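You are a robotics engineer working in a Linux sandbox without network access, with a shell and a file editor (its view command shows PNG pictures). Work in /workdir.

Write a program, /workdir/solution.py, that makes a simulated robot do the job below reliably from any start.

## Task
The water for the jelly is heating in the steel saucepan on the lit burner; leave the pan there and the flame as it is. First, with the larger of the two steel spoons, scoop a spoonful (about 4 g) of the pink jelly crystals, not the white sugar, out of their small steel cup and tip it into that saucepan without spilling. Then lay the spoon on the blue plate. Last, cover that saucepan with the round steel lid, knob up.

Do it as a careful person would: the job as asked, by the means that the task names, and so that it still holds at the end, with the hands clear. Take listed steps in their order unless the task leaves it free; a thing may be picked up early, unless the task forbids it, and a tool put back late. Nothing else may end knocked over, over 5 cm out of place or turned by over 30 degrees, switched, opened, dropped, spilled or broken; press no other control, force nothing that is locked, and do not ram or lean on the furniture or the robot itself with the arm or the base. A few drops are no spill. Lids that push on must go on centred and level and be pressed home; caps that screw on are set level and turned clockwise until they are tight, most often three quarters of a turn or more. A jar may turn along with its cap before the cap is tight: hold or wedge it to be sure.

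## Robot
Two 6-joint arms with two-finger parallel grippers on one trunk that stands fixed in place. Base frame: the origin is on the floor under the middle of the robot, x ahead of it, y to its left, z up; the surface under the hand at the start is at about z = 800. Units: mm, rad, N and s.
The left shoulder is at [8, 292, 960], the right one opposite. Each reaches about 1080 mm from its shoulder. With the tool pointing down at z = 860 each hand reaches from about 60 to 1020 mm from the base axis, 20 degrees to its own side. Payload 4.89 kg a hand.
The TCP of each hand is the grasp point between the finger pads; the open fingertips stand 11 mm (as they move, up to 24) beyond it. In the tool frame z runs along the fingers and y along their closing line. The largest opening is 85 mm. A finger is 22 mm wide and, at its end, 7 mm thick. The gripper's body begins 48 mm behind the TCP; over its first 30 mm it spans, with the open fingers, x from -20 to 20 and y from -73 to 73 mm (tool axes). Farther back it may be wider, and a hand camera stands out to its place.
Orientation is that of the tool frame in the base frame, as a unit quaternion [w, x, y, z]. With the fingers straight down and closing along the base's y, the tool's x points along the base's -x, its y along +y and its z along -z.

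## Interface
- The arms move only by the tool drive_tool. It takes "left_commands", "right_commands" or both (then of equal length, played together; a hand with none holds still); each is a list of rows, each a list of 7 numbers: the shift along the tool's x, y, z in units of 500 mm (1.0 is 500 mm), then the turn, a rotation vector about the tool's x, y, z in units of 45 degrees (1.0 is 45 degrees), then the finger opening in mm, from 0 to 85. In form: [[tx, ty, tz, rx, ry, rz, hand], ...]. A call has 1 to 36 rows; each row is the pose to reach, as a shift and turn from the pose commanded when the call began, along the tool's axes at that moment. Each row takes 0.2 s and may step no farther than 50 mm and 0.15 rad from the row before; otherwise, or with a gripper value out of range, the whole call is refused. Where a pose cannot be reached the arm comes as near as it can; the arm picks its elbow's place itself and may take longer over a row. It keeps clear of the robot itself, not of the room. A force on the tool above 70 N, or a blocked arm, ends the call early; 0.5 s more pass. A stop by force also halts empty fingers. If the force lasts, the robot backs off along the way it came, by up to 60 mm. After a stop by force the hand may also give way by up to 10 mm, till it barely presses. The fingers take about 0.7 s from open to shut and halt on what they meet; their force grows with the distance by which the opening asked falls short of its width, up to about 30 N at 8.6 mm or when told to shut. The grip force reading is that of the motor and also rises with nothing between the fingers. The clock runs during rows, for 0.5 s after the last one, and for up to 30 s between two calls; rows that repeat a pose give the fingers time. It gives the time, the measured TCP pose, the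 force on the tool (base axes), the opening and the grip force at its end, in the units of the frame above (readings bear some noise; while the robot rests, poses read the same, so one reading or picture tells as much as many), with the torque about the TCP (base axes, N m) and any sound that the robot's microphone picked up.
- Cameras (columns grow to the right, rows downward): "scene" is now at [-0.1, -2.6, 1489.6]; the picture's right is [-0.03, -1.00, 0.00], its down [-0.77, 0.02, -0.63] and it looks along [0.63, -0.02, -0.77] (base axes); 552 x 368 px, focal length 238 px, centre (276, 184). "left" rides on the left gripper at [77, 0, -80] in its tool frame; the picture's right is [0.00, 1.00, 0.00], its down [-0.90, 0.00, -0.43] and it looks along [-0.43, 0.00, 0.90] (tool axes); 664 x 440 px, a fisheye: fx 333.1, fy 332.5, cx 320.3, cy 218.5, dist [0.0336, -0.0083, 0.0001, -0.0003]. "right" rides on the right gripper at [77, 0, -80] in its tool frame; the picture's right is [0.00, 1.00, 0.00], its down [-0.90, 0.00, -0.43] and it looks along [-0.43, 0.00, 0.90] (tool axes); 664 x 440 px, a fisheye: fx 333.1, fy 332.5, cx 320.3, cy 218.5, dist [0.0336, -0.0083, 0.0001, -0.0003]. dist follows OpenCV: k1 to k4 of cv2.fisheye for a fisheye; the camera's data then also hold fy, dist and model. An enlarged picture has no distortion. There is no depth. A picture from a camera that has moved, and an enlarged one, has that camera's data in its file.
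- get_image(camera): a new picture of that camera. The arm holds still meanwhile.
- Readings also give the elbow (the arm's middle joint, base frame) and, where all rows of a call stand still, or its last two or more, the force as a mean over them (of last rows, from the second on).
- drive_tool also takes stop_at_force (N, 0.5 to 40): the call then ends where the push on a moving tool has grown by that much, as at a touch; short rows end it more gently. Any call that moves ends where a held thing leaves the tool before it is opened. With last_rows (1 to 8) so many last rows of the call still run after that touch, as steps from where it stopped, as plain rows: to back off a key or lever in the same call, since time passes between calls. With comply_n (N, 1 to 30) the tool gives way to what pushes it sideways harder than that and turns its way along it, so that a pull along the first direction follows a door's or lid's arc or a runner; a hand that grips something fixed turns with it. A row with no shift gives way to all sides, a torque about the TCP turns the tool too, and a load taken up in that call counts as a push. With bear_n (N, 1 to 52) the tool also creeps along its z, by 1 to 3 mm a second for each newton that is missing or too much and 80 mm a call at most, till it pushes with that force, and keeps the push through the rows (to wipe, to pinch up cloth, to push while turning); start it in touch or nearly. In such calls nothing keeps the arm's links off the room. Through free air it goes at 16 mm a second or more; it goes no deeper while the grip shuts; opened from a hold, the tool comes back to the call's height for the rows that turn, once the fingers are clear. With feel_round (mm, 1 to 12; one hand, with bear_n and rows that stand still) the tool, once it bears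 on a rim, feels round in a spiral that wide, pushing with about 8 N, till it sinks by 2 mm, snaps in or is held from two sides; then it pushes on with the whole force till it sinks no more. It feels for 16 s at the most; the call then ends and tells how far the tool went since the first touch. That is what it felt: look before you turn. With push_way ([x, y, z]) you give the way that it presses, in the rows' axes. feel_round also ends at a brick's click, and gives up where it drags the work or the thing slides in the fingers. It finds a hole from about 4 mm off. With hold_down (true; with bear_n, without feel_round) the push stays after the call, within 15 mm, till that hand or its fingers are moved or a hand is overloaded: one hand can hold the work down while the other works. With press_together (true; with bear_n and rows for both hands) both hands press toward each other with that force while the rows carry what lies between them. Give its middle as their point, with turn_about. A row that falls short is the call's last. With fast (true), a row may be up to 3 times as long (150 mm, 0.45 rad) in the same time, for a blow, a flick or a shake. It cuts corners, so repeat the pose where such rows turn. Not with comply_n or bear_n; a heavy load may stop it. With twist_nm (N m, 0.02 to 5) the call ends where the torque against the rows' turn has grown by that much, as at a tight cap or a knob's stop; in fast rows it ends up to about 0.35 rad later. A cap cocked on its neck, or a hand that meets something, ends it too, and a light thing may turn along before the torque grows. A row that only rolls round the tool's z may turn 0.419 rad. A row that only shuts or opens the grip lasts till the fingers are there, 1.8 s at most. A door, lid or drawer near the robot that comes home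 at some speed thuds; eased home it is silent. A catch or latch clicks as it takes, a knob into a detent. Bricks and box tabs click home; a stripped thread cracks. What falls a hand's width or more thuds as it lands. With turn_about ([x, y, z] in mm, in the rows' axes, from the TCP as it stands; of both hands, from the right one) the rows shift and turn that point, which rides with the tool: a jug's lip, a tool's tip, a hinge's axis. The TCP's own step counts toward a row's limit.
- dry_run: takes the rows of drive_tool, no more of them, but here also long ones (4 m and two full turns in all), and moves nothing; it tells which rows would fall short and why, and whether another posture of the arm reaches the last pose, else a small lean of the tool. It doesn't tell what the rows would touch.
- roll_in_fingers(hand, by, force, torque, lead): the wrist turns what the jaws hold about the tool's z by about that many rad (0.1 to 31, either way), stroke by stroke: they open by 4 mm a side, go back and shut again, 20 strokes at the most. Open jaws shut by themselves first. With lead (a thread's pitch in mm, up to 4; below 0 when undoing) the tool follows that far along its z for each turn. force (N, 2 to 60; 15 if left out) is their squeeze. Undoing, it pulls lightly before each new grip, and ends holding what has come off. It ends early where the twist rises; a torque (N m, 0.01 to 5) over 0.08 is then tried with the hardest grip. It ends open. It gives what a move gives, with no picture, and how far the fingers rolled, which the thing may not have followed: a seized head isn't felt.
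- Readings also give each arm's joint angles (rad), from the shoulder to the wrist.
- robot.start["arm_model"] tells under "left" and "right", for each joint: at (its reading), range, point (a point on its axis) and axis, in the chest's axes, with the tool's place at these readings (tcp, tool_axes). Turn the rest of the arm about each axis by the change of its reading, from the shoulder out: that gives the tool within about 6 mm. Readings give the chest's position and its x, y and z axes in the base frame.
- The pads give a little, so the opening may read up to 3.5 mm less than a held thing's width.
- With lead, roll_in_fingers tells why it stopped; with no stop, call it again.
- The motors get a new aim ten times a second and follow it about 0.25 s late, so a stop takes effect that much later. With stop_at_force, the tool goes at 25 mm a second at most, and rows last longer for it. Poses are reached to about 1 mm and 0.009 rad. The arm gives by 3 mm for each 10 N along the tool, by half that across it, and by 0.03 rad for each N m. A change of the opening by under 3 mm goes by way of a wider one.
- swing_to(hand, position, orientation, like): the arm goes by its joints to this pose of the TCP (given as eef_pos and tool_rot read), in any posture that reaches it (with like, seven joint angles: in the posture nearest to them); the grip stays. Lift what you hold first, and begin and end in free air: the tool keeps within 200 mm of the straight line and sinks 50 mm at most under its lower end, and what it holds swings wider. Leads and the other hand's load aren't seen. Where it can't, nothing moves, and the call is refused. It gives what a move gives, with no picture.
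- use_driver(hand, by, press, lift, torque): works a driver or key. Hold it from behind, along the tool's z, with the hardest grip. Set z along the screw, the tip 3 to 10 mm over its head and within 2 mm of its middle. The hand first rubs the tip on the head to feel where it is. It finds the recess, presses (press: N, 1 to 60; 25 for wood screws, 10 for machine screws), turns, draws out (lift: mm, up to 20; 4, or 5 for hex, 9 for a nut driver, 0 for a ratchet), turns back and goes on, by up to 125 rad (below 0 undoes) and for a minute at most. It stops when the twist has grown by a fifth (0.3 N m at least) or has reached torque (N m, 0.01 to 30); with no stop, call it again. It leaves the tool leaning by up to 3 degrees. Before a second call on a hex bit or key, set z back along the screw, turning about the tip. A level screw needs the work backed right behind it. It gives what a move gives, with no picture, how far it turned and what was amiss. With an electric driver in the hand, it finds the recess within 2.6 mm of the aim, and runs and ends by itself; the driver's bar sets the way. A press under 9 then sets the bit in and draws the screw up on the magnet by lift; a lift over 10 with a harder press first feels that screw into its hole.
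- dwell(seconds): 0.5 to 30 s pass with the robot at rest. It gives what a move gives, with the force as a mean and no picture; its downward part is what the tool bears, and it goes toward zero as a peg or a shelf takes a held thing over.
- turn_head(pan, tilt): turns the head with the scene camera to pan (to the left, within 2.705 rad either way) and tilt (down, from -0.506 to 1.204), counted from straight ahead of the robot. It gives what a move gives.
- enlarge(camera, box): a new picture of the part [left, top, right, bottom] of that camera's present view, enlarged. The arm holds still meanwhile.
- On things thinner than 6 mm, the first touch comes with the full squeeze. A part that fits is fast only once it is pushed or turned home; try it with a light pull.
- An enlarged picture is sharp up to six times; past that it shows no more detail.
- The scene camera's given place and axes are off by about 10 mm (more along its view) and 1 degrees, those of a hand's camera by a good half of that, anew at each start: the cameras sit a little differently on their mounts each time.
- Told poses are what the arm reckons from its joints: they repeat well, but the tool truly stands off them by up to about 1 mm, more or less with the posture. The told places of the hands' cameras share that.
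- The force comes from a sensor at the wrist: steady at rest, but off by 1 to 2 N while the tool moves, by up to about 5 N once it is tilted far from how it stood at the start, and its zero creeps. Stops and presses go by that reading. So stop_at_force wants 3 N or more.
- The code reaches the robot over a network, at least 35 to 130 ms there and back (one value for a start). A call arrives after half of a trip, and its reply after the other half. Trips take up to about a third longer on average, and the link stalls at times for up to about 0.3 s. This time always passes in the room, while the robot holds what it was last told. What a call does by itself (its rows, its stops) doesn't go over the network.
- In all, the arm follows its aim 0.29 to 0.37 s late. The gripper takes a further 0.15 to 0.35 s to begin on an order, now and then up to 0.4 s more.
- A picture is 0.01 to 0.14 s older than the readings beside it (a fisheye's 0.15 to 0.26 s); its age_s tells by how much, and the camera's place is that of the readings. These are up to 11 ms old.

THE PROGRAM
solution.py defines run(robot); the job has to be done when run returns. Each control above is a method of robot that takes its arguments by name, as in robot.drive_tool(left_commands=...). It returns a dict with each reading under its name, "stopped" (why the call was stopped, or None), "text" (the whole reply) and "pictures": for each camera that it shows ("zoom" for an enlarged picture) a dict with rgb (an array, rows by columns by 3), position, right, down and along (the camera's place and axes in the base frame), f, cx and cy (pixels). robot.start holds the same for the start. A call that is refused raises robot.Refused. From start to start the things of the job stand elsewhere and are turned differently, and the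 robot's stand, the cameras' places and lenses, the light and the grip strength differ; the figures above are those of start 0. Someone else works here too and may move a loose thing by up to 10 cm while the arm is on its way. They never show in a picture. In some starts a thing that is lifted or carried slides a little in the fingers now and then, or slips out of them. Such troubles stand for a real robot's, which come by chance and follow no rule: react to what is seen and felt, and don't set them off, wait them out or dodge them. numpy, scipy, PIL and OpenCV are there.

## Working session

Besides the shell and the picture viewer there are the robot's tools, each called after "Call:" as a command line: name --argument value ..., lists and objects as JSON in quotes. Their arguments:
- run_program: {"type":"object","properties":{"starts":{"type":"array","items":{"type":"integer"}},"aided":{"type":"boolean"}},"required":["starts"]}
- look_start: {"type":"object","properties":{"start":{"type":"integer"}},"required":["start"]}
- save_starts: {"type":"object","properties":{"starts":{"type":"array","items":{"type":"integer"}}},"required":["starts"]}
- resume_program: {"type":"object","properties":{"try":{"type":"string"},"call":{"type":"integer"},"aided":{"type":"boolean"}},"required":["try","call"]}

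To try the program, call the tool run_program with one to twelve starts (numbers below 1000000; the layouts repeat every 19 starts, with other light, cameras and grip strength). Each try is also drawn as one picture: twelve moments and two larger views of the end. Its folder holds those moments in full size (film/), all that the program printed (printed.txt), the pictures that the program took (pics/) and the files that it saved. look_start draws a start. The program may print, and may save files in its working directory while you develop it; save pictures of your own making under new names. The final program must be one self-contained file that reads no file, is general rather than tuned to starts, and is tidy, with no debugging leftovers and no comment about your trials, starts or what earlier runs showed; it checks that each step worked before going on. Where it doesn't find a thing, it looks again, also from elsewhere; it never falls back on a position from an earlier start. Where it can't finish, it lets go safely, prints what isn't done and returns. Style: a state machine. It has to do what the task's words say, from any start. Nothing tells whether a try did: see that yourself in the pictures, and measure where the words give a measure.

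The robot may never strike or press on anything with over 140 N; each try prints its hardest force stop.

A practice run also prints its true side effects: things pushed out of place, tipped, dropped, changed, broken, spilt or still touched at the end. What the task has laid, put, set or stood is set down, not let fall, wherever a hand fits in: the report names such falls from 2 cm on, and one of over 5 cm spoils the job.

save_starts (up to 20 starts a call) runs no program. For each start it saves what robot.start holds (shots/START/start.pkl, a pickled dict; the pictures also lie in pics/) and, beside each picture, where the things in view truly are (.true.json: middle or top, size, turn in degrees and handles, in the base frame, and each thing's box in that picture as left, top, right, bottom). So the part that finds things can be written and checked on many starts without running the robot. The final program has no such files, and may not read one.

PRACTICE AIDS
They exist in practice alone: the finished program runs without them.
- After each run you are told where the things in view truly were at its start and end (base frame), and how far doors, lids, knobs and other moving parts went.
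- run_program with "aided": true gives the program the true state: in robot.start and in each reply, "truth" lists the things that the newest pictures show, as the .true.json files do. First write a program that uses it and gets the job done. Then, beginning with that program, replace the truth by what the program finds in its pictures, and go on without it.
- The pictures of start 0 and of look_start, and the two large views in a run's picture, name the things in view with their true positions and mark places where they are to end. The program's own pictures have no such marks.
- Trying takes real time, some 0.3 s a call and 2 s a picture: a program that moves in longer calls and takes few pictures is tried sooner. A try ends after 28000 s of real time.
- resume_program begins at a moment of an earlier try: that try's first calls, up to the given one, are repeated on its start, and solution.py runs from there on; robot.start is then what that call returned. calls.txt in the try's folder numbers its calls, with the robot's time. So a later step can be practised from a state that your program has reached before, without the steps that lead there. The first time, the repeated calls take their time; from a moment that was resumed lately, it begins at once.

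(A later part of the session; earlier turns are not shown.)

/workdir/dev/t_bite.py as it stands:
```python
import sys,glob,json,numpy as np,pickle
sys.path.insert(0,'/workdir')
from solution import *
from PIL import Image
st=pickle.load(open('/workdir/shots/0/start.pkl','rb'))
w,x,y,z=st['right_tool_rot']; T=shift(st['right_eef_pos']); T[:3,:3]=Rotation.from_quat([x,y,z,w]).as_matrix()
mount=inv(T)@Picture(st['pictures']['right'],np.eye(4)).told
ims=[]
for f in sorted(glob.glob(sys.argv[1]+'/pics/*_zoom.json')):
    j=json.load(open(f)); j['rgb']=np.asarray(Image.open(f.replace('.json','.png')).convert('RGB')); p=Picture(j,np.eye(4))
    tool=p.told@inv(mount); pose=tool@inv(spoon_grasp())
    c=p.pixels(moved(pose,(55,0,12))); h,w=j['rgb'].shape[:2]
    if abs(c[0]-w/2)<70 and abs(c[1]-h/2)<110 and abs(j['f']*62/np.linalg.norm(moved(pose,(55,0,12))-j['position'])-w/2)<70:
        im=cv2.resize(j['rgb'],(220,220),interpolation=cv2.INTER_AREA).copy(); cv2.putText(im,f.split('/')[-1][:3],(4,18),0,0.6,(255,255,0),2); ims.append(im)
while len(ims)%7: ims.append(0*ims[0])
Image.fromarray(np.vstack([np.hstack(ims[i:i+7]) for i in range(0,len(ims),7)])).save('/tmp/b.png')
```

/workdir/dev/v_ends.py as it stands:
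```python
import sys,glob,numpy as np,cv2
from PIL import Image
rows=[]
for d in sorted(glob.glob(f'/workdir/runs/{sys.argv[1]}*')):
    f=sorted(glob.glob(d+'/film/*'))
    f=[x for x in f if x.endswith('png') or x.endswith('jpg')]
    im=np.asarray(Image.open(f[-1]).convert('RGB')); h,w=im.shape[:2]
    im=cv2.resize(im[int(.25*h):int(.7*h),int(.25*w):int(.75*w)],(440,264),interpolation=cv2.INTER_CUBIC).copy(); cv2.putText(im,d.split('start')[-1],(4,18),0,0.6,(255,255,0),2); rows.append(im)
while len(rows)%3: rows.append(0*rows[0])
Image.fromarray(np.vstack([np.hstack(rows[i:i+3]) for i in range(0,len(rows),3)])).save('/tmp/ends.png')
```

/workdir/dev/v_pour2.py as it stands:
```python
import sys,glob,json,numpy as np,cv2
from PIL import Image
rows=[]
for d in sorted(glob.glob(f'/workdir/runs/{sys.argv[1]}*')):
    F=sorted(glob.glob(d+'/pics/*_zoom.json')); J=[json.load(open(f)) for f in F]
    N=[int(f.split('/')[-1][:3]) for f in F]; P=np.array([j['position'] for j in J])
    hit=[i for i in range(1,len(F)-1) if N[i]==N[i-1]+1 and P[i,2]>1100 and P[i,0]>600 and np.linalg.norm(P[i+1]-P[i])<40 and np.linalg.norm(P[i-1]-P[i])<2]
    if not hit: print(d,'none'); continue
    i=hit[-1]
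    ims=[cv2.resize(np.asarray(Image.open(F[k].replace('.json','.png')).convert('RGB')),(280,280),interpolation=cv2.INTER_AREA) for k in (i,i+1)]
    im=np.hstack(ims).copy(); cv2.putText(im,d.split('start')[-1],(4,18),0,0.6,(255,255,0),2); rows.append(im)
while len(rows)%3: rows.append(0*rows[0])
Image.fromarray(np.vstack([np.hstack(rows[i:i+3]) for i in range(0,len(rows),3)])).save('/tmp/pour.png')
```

View /tmp/b.png

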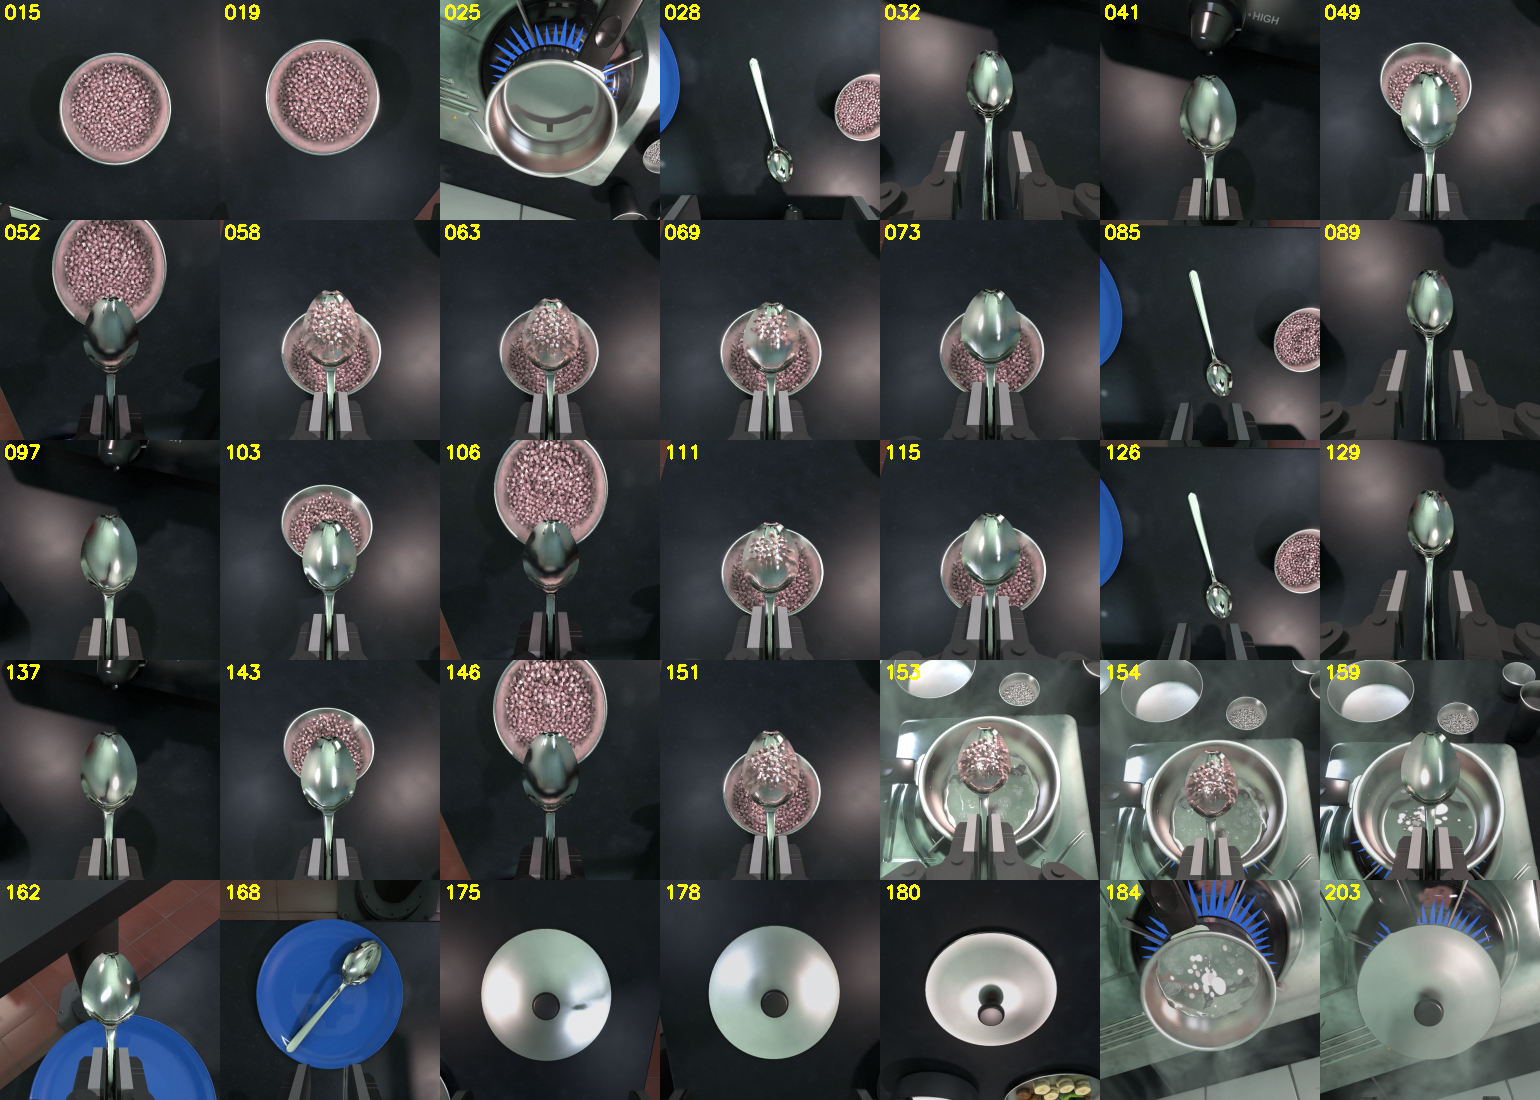

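Call:
run_program --starts '[145,146,147,148,149,150,151,152,153,154,155,156]'

```text
start 145: the program ran to its end; ended at 215 s after 100 calls; force stops 0; side effects: none; picture: runs/038_start145/film.png
truly, at the start (base frame, mm): steel spoon middle [551.0, -94.0, 809.0], turned 11.0 degrees; steel cup of jelly crystals middle [527.0, 66.0, 821.0], turned -42.0 degrees; steel saucepan middle [797.0, 6.0, 970.0], turned 175.0 degrees; side plate middle [528.0, -285.0, 810.0], turned -84.0 degrees; saucepan lid middle [440.0, 254.0, 816.0], turned 166.0 degrees
truly, at the end (base frame, mm): steel spoon middle [530.0, -286.0, 822.0], turned 110.0 degrees; steel cup of jelly crystals middle [527.0, 66.0, 821.0], turned -42.0 degrees; steel saucepan middle [797.0, 6.0, 970.0], turned 175.0 degrees; side plate middle [528.0, -285.0, 810.0], turned -84.0 degrees; saucepan lid middle [863.0, 2.0, 1006.0], turned -114.0 degrees
truly, parts that move: left burner knob turns from 0 (shut) to 140 (open) degrees: 90 at the start, 90 to 90 on the way, 90 at the end; right burner knob turns from 0 (shut) to 140 (open) degrees: 0 at the start, 0 to 0 on the way, 0 at the end; right crockery cupboard door turns from 0 (shut) to 108 (open) degrees: 0 at the start, 0 to 0 on the way, 0 at the end
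Done.

start 146: the program ran to its end; ended at 466 s after 155 calls; force stops 0; side effects: none; picture: runs/038_start146/film.png
truly, at the start (base frame, mm): steel spoon middle [570.0, 35.0, 809.0], turned 151.0 degrees; steel cup of jelly crystals middle [564.0, 180.0, 821.0], turned 135.0 degrees; steel saucepan middle [797.0, 56.0, 970.0], turned 175.0 degrees; side plate middle [484.0, -191.0, 810.0], turned 151.0 degrees; saucepan lid middle [497.0, 369.0, 816.0], turned 136.0 degrees
truly, at the end (base frame, mm): steel spoon middle [541.0, 121.0, 843.0], turned 68.0 degrees; steel cup of jelly crystals middle [564.0, 180.0, 821.0], turned 135.0 degrees; steel saucepan middle [797.0, 56.0, 970.0], turned 175.0 degrees; side plate middle [484.0, -191.0, 810.0], turned 151.0 degrees; saucepan lid middle [497.0, 369.0, 816.0], turned 136.0 degrees
truly, parts that move: left burner knob turns from 0 (shut) to 140 (open) degrees: 90 at the start, 90 to 90 on the way, 90 at the end; right burner knob turns from 0 (shut) to 140 (open) degrees: 0 at the start, 0 to 0 on the way, 0 at the end; right crockery cupboard door turns from 0 (shut) to 108 (open) degrees: 0 at the start, 0 to 0 on the way, 0 at the end
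scoop: what was held has slipped out
take_spoon: the spoon is not where it was
take_spoon: the spoon is not where it was
take_spoon: the spoon is not where it was
take_spoon: the spoon is not where it was
take_spoon: the spoon is not where it was
take_spoon: the spoon is not where it was
take_spoon: the spoon is not where it was
take_spoon: the spoon is not where it was
Not done: tip the crystals into the pan; lay the spoon on the plate; cover the pan

start 147: the program ran to its end; ended at 197 s after 91 calls; force stops 0; side effects: none; picture: runs/038_start147/film.png
truly, at the start (base frame, mm): steel spoon middle [578.0, 25.0, 809.0], turned 84.0 degrees; steel cup of jelly crystals middle [465.0, 105.0, 821.0], turned -70.0 degrees; steel saucepan middle [797.0, 6.0, 970.0], turned 175.0 degrees; side plate middle [454.0, -306.0, 810.0], turned 87.0 degrees; saucepan lid middle [532.0, 373.0, 816.0], turned -110.0 degrees
truly, at the end (base frame, mm): steel spoon middle [454.0, -306.0, 822.0], turned 130.0 degrees; steel cup of jelly crystals middle [465.0, 105.0, 821.0], turned -70.0 degrees; steel saucepan middle [797.0, 6.0, 970.0], turned 175.0 degrees; side plate middle [454.0, -306.0, 810.0], turned 87.0 degrees; saucepan lid middle [865.0, 1.0, 1006.0], turned -70.0 degrees
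truly, parts that move: left burner knob turns from 0 (shut) to 140 (open) degrees: 90 at the start, 90 to 90 on the way, 90 at the end; right burner knob turns from 0 (shut) to 140 (open) degrees: 0 at the start, 0 to 0 on the way, 0 at the end; right crockery cupboard door turns from 0 (shut) to 108 (open) degrees: 0 at the start, 0 to 0 on the way, 0 at the end; store cupboard door turns from 0 (shut) to 108 (open) degrees: 0 at the start, 0 to 0 on the way, 0 at the end
Done.

start 148: the program ran to its end; ended at 205 s after 93 calls; force stops 0; side effects: none; picture: runs/038_start148/film.png
truly, at the start (base frame, mm): steel spoon middle [553.0, -149.0, 809.0], turned 7.0 degrees; steel cup of jelly crystals middle [469.0, 93.0, 821.0], turned -2.0 degrees; steel saucepan middle [797.0, -44.0, 970.0], turned 175.0 degrees; side plate middle [540.0, -375.0, 810.0], turned 81.0 degrees; saucepan lid middle [541.0, 345.0, 816.0], turned 164.0 degrees
truly, at the end (base frame, mm): steel spoon middle [540.0, -376.0, 823.0], turned 110.0 degrees; steel cup of jelly crystals middle [469.0, 93.0, 821.0], turned -2.0 degrees; steel saucepan middle [797.0, -44.0, 970.0], turned 175.0 degrees; side plate middle [540.0, -375.0, 810.0], turned 81.0 degrees; saucepan lid middle [864.0, -49.0, 1006.0], turned -156.0 degrees
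truly, parts that move: left burner knob turns from 0 (shut) to 140 (open) degrees: 90 at the start, 90 to 90 on the way, 90 at the end; right burner knob turns from 0 (shut) to 140 (open) degrees: 0 at the start, 0 to 0 on the way, 0 at the end; right crockery cupboard door turns from 0 (shut) to 108 (open) degrees: 0 at the start, 0 to 0 on the way, 0 at the end; store cupboard door turns from 0 (shut) to 108 (open) degrees: 0 at the start, 0 to 0 on the way, 0 at the end
Done.

start 149: the program ran to its end; ended at 206 s after 93 calls; force stops 0; side effects: none; picture: runs/038_start149/film.png
truly, at the start (base frame, mm): steel spoon middle [472.0, 10.0, 809.0], turned 7.0 degrees; steel cup of jelly crystals middle [442.0, 241.0, 821.0], turned 41.0 degrees; steel saucepan middle [747.0, 56.0, 970.0], turned 175.0 degrees; side plate middle [480.0, -266.0, 810.0], turned 102.0 degrees; saucepan lid middle [420.0, 443.0, 816.0], turned -25.0 degrees
truly, at the end (base frame, mm): steel spoon middle [481.0, -265.0, 822.0], turned 121.0 degrees; steel cup of jelly crystals middle [442.0, 241.0, 821.0], turned 41.0 degrees; steel saucepan middle [747.0, 56.0, 970.0], turned 175.0 degrees; side plate middle [480.0, -266.0, 810.0], turned 101.0 degrees; saucepan lid middle [815.0, 51.0, 1006.0], turned 45.0 degrees
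truly, parts that move: left burner knob turns from 0 (shut) to 140 (open) degrees: 90 at the start, 90 to 90 on the way, 90 at the end; right burner knob turns from 0 (shut) to 140 (open) degrees: 0 at the start, 0 to 0 on the way, 0 at the end; right crockery cupboard door turns from 0 (shut) to 108 (open) degrees: 0 at the start, 0 to 0 on the way, 0 at the end
Done.

start 150: the program ran to its end; ended at 204 s after 93 calls; force stops 0; side effects: none; picture: runs/038_start150/film.png
truly, at the start (base frame, mm): steel spoon middle [548.0, -20.0, 809.0], turned 18.0 degrees; steel cup of jelly crystals middle [502.0, 171.0, 821.0], turned -47.0 degrees; steel saucepan middle [797.0, 56.0, 970.0], turned 175.0 degrees; side plate middle [472.0, -230.0, 810.0], turned -75.0 degrees; saucepan lid middle [542.0, 570.0, 816.0], turned 5.0 degrees; left burner knob middle [679.0, 53.0, 856.0], turned to 90.0 degrees (shut 0.0, open 140.0)
truly, at the end (base frame, mm): steel spoon middle [473.0, -231.0, 822.0], turned 129.0 degrees; steel cup of jelly crystals middle [502.0, 171.0, 821.0], turned -47.0 degrees; steel saucepan middle [797.0, 56.0, 970.0], turned 175.0 degrees; side plate middle [472.0, -230.0, 810.0], turned -75.0 degrees; saucepan lid middle [865.0, 52.0, 1006.0], turned 16.0 degrees
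truly, parts that move: left burner knob turns from 0 (shut) to 140 (open) degrees: 90 at the start, 90 to 90 on the way, 90 at the end; right burner knob turns from 0 (shut) to 140 (open) degrees: 0 at the start, 0 to 0 on the way, 0 at the end; right crockery cupboard door turns from 0 (shut) to 108 (open) degrees: 0 at the start, 0 to 0 on the way, 0 at the end
Done.

start 151: the program ran to its end; ended at 353 s after 148 calls; force stops 0; side effects: none; picture: runs/038_start151/film.png
truly, at the start (base frame, mm): steel spoon middle [513.0, -18.0, 809.0], turned -7.0 degrees; steel cup of jelly crystals middle [406.0, 198.0, 821.0], turned 11.0 degrees; steel saucepan middle [797.0, 6.0, 970.0], turned 175.0 degrees; side plate middle [482.0, -248.0, 810.0], turned -152.0 degrees; saucepan lid middle [498.0, 394.0, 816.0], turned 145.0 degrees; left burner knob middle [679.0, 3.0, 856.0], turned to 90.0 degrees (shut 0.0, open 140.0)
truly, at the end (base frame, mm): steel spoon middle [484.0, -254.0, 822.0], turned 120.0 degrees; steel cup of jelly crystals middle [406.0, 198.0, 821.0], turned 11.0 degrees; steel saucepan middle [797.0, 6.0, 970.0], turned 175.0 degrees; side plate middle [482.0, -248.0, 810.0], turned -152.0 degrees; saucepan lid middle [864.0, 1.0, 1006.0], turned -166.0 degrees
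truly, parts that move: left burner knob turns from 0 (shut) to 140 (open) degrees: 90 at the start, 90 to 90 on the way, 90 at the end; right burner knob turns from 0 (shut) to 140 (open) degrees: 0 at the start, 0 to 0 on the way, 0 at the end; right crockery cupboard door turns from 0 (shut) to 108 (open) degrees: 0 at the start, 0 to 0 on the way, 0 at the end
take_spoon: what was held has slipped out
take_spoon: the spoon is not where it was
Done.

start 152: the program ran to its end; ended at 255 s after 111 calls; force stops 0; side effects: none; picture: runs/038_start152/film.png
truly, at the start (base frame, mm): steel spoon middle [485.0, -45.0, 809.0], turned 3.0 degrees; steel cup of jelly crystals middle [496.0, 60.0, 821.0], turned 147.0 degrees; steel saucepan middle [797.0, 6.0, 970.0], turned 175.0 degrees; side plate middle [467.0, -272.0, 810.0], turned -16.0 degrees; saucepan lid middle [493.0, 371.0, 816.0], turned -9.0 degrees
truly, at the end (base frame, mm): steel spoon middle [468.0, -271.0, 822.0], turned 140.0 degrees; steel cup of jelly crystals middle [496.0, 60.0, 821.0], turned 148.0 degrees; steel saucepan middle [797.0, 6.0, 970.0], turned 175.0 degrees; side plate middle [467.0, -272.0, 810.0], turned -16.0 degrees; saucepan lid middle [864.0, 1.0, 1006.0], turned 50.0 degrees
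truly, parts that move: left burner knob turns from 0 (shut) to 140 (open) degrees: 90 at the start, 90 to 90 on the way, 90 at the end; right burner knob turns from 0 (shut) to 140 (open) degrees: 0 at the start, 0 to 0 on the way, 0 at the end; right crockery cupboard door turns from 0 (shut) to 108 (open) degrees: 0 at the start, 0 to 0 on the way, 0 at the end
Done.

start 153: the program ran to its end; ended at 260 s after 117 calls; force stops 0; side effects: none; picture: runs/038_start153/film.png
truly, at the start (base frame, mm): steel spoon middle [601.0, -66.0, 809.0], turned 26.0 degrees; steel cup of jelly crystals middle [649.0, 79.0, 821.0], turned 169.0 degrees; steel saucepan middle [847.0, 6.0, 970.0], turned 175.0 degrees; side plate middle [575.0, -282.0, 810.0], turned 145.0 degrees; saucepan lid middle [528.0, 299.0, 816.0], turned -44.0 degrees
truly, at the end (base frame, mm): steel spoon middle [573.0, -283.0, 822.0], turned -58.0 degrees; steel cup of jelly crystals middle [649.0, 79.0, 821.0], turned 169.0 degrees; steel saucepan middle [847.0, 6.0, 970.0], turned 175.0 degrees; side plate middle [575.0, -282.0, 810.0], turned 145.0 degrees; saucepan lid middle [914.0, 2.0, 1006.0], turned 5.0 degrees
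truly, parts that move: left burner knob turns from 0 (shut) to 140 (open) degrees: 90 at the start, 90 to 90 on the way, 90 at the end; right burner knob turns from 0 (shut) to 140 (open) degrees: 0 at the start, 0 to 0 on the way, 0 at the end; right crockery cupboard door turns from 0 (shut) to 108 (open) degrees: 0 at the start, 0 to 0 on the way, 0 at the end
take_spoon: the spoon is not where it was
Done.

start 154: the program ran to its end; ended at 231 s after 104 calls; force stops 0; side effects: none; picture: runs/038_start154/film.png
truly, at the start (base frame, mm): steel spoon middle [440.0, -112.0, 809.0], turned -11.0 degrees; steel cup of jelly crystals middle [515.0, 89.0, 821.0], turned 121.0 degrees; steel saucepan middle [797.0, 6.0, 970.0], turned 175.0 degrees; side plate middle [535.0, -320.0, 810.0], turned 73.0 degrees; saucepan lid middle [504.0, 361.0, 816.0], turned -59.0 degrees; right burner knob middle [679.0, -352.0, 856.0], turned to 0.0 degrees (shut 0.0, open 140.0)
truly, at the end (base frame, mm): steel spoon middle [536.0, -321.0, 822.0], turned 110.0 degrees; steel cup of jelly crystals middle [515.0, 89.0, 821.0], turned 121.0 degrees; steel saucepan middle [797.0, 6.0, 970.0], turned 175.0 degrees; side plate middle [535.0, -320.0, 810.0], turned 73.0 degrees; saucepan lid middle [863.0, 1.0, 1006.0], turned -9.0 degrees
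truly, parts that move: right burner knob turns from 0 (shut) to 140 (open) degrees: 0 at the start, 0 to 0 on the way, 0 at the end; left burner knob turns from 0 (shut) to 140 (open) degrees: 90 at the start, 90 to 90 on the way, 90 at the end; right crockery cupboard door turns from 0 (shut) to 108 (open) degrees: 0 at the start, 0 to 0 on the way, 0 at the end
Done.

start 155: the program ran to its end; ended at 278 s after 121 calls; force stops 0; side effects: none; picture: runs/038_start155/film.png
truly, at the start (base frame, mm): steel spoon middle [491.0, -31.0, 809.0], turned 15.0 degrees; steel cup of jelly crystals middle [466.0, 97.0, 821.0], turned 178.0 degrees; steel saucepan middle [747.0, 6.0, 970.0], turned 175.0 degrees; side plate middle [424.0, -254.0, 810.0], turned -41.0 degrees; saucepan lid middle [465.0, 424.0, 816.0], turned 54.0 degrees; round cake mould middle [695.0, 315.0, 829.0], turned -90.0 degrees; left burner knob middle [629.0, 3.0, 856.0], turned to 90.0 degrees (shut 0.0, open 140.0)
truly, at the end (base frame, mm): steel spoon middle [424.0, -254.0, 822.0], turned 141.0 degrees; steel cup of jelly crystals middle [466.0, 97.0, 821.0], turned 178.0 degrees; steel saucepan middle [747.0, 6.0, 970.0], turned 175.0 degrees; side plate middle [424.0, -254.0, 810.0], turned -41.0 degrees; saucepan lid middle [815.0, 2.0, 1006.0], turned 104.0 degrees
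truly, parts that move: left burner knob turns from 0 (shut) to 140 (open) degrees: 90 at the start, 90 to 90 on the way, 90 at the end; right burner knob turns from 0 (shut) to 140 (open) degrees: 0 at the start, 0 to 0 on the way, 0 at the end; right crockery cupboard door turns from 0 (shut) to 108 (open) degrees: 0 at the start, 0 to 0 on the way, 0 at the end
take_lid: the fingers missed the knob
Done.

start 156: the program ran to its end; ended at 201 s after 92 calls; force stops 0; side effects: none; picture: runs/038_start156/film.png
truly, at the start (base frame, mm): steel spoon middle [557.0, -11.0, 809.0], turned -32.0 degrees; steel cup of jelly crystals middle [573.0, 217.0, 821.0], turned -103.0 degrees; steel saucepan middle [797.0, 56.0, 970.0], turned 175.0 degrees; side plate middle [499.0, -240.0, 810.0], turned -79.0 degrees; saucepan lid middle [518.0, 388.0, 816.0], turned -108.0 degrees; left burner knob middle [679.0, 53.0, 856.0], turned to 90.0 degrees (shut 0.0, open 140.0); right burner knob middle [679.0, -302.0, 856.0], turned to 0.0 degrees (shut 0.0, open 140.0)
truly, at the end (base frame, mm): steel spoon middle [499.0, -240.0, 822.0], turned 120.0 degrees; steel cup of jelly crystals middle [573.0, 217.0, 821.0], turned -103.0 degrees; steel saucepan middle [797.0, 56.0, 970.0], turned 175.0 degrees; side plate middle [499.0, -240.0, 810.0], turned -79.0 degrees; saucepan lid middle [864.0, 51.0, 1006.0], turned -58.0 degrees
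truly, parts that move: left burner knob turns from 0 (shut) to 140 (open) degrees: 90 at the start, 90 to 90 on the way, 90 at the end; right burner knob turns from 0 (shut) to 140 (open) degrees: 0 at the start, 0 to 0 on the way, 0 at the end; right crockery cupboard door turns from 0 (shut) to 108 (open) degrees: 0 at the start, 0 to 0 on the way, 0 at the end
Done.
```

```bash
cd /workdir && python3 dev/v_pour2.py 038; python3 dev/v_ends.py 038; python3 dev/t_bite.py runs/038_start146; python3 dev/t_grams.py 038 | sed 's/np.float[0-9]*//g'; awk '{printf "%s %s:%s | ", $1, $2, substr($4,1,3)}' runs/038_start146/calls.txt | head -c 1500; ls runs/038_start146/pics | grep png | tr '\n' ' '
```

```text
/workdir/runs/038_start146 none
145 [((4.3), (0.91)), ((0.0), (0.95))]
/workdir/runs/038_start146 None
147 [((4.0), (0.89)), ((0.0), (0.88))]
148 [((4.2), (0.94)), ((0.0), (0.9))]
149 [((4.0), (0.94)), ((0.0), (0.9))]
150 [((4.3), (0.88)), ((0.0), (0.85))]
151 [((3.7), (0.85)), ((0.0), (0.84))]
152 [((4.5), (0.85)), ((0.0), (0.94))]
153 [((4.2), (0.91)), ((0.0), (0.87))]
154 [((4.5), (0.94)), ((0.0), (0.94))]
155 [((4.4), (0.88)), ((0.0), (0.83))]
156 [((4.0), (0.83)), ((0.0), (0.84))]
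1 1.9:dri | 2 2.0:get | 3 8.7:dri | 4 8.8:get | 5 16.7:dri | 6 19.0:dri | 7 19.1:get | 8 20.4:dri | 9 23.2:dri | 10 23.2:enl | 11 27.0:dri | 12 27.1:enl | 13 32.4:dri | 14 34.2:dri | 15 34.2:enl | 16 38.0:dri | 17 38.0:enl | 18 38.1:enl | 19 41.4:dri | 20 41.4:enl | 21 44.2:dri | 22 44.3:enl | 23 50.6:dri | 24 50.6:enl | 25 52.9:dri | 26 56.5:dri | 27 56.5:enl | 28 58.5:dri | 29 60.1:dri | 30 62.2:dri | 31 62.2:enl | 32 64.1:dri | 33 68.9:dri | 34 69.0:enl | 35 69.0:enl | 36 73.1:dri | 37 73.2:enl | 38 73.3:enl | 39 79.5:dri | 40 80.6:dwe | 41 82.1:dri | 42 84.0:dri | 43 88.6:dri | 44 88.6:get | 45 95.8:dri | 46 95.9:get | 47 103.0:dri | 48 105.1:dri | 49 105.2:get | 50 114.0:dri | 51 116.8:dri | 52 116.8:get | 53 123.5:dri | 54 129.0:dri | 55 129.1:enl | 56 132.3:dwe | 57 135.2:dri | 58 135.3:get | 59 141.7:dri | 60 141.7:get | 61 149.1:dri | 62 151.2:dri | 63 151.2:get | 64 160.1:dri | 65 162.8:dri | 66 162.9:get | 67 169.4:dri | 68 175.0:dri | 69 175.1:enl | 70 178.2:dwe | 71 181.1:dri | 72 181.2:get | 73 187.8:dri | 74 187.8:get | 75 194.3:dri | 76 196.4:dri | 77 196.5:get | 78 205.5:dri | 79 208.2:dri | 80 208.3:get | 81 215.5:dri | 82 220.8:dri | 83 220.8:enl | 84 224.4:dwe | 85 227.4:dri | 86 227.4:get | 87 234.8:dri | 88 234.8:get | 89 242.1:dri | 90 244.2:dri | 91 244.3:get | 92 253.7:dri | 93 256.4:dri | 94 256.4:get | 95 263.2:dri | 96 268.7:dri | 97 268.8:enl | 98 272.1:dwe | 99 275.2:dri | 100 275.2:get | 101 282.2:dri | 102 282.5:get | 103 289.6:dri | 104 291.7:000_left.png 000_right.png 000_scene.png 002_right.png 005_left.png 009_right.png 013_zoom.png 015_zoom.png 019_zoom.png 022_zoom.png 023_zoom.png 025_zoom.png 028_zoom.png 031_zoom.png 035_zoom.png 040_zoom.png 044_zoom.png 045_zoom.png 047_zoom.png 048_zoom.png 056_right.png 059_left.png 063_right.png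 067_left.png 071_zoom.png 075_right.png 078_left.png 082_right.png 086_left.png 090_zoom.png 094_right.png 096_left.png 100_right.png 104_left.png 108_zoom.png 111_right.png 114_left.png 117_right.png 121_left.png 125_zoom.png 128_right.png 130_left.png 134_right.png 137_left.png 141_zoom.png 144_right.png 147_left.png 150_right.png 154_left.png 157_zoom.png 161_right.png 163_left.png 166_right.png 170_left.png 173_zoom.png 177_right.png 179_left.png 182_right.png 186_left.png 189_zoom.png 
```

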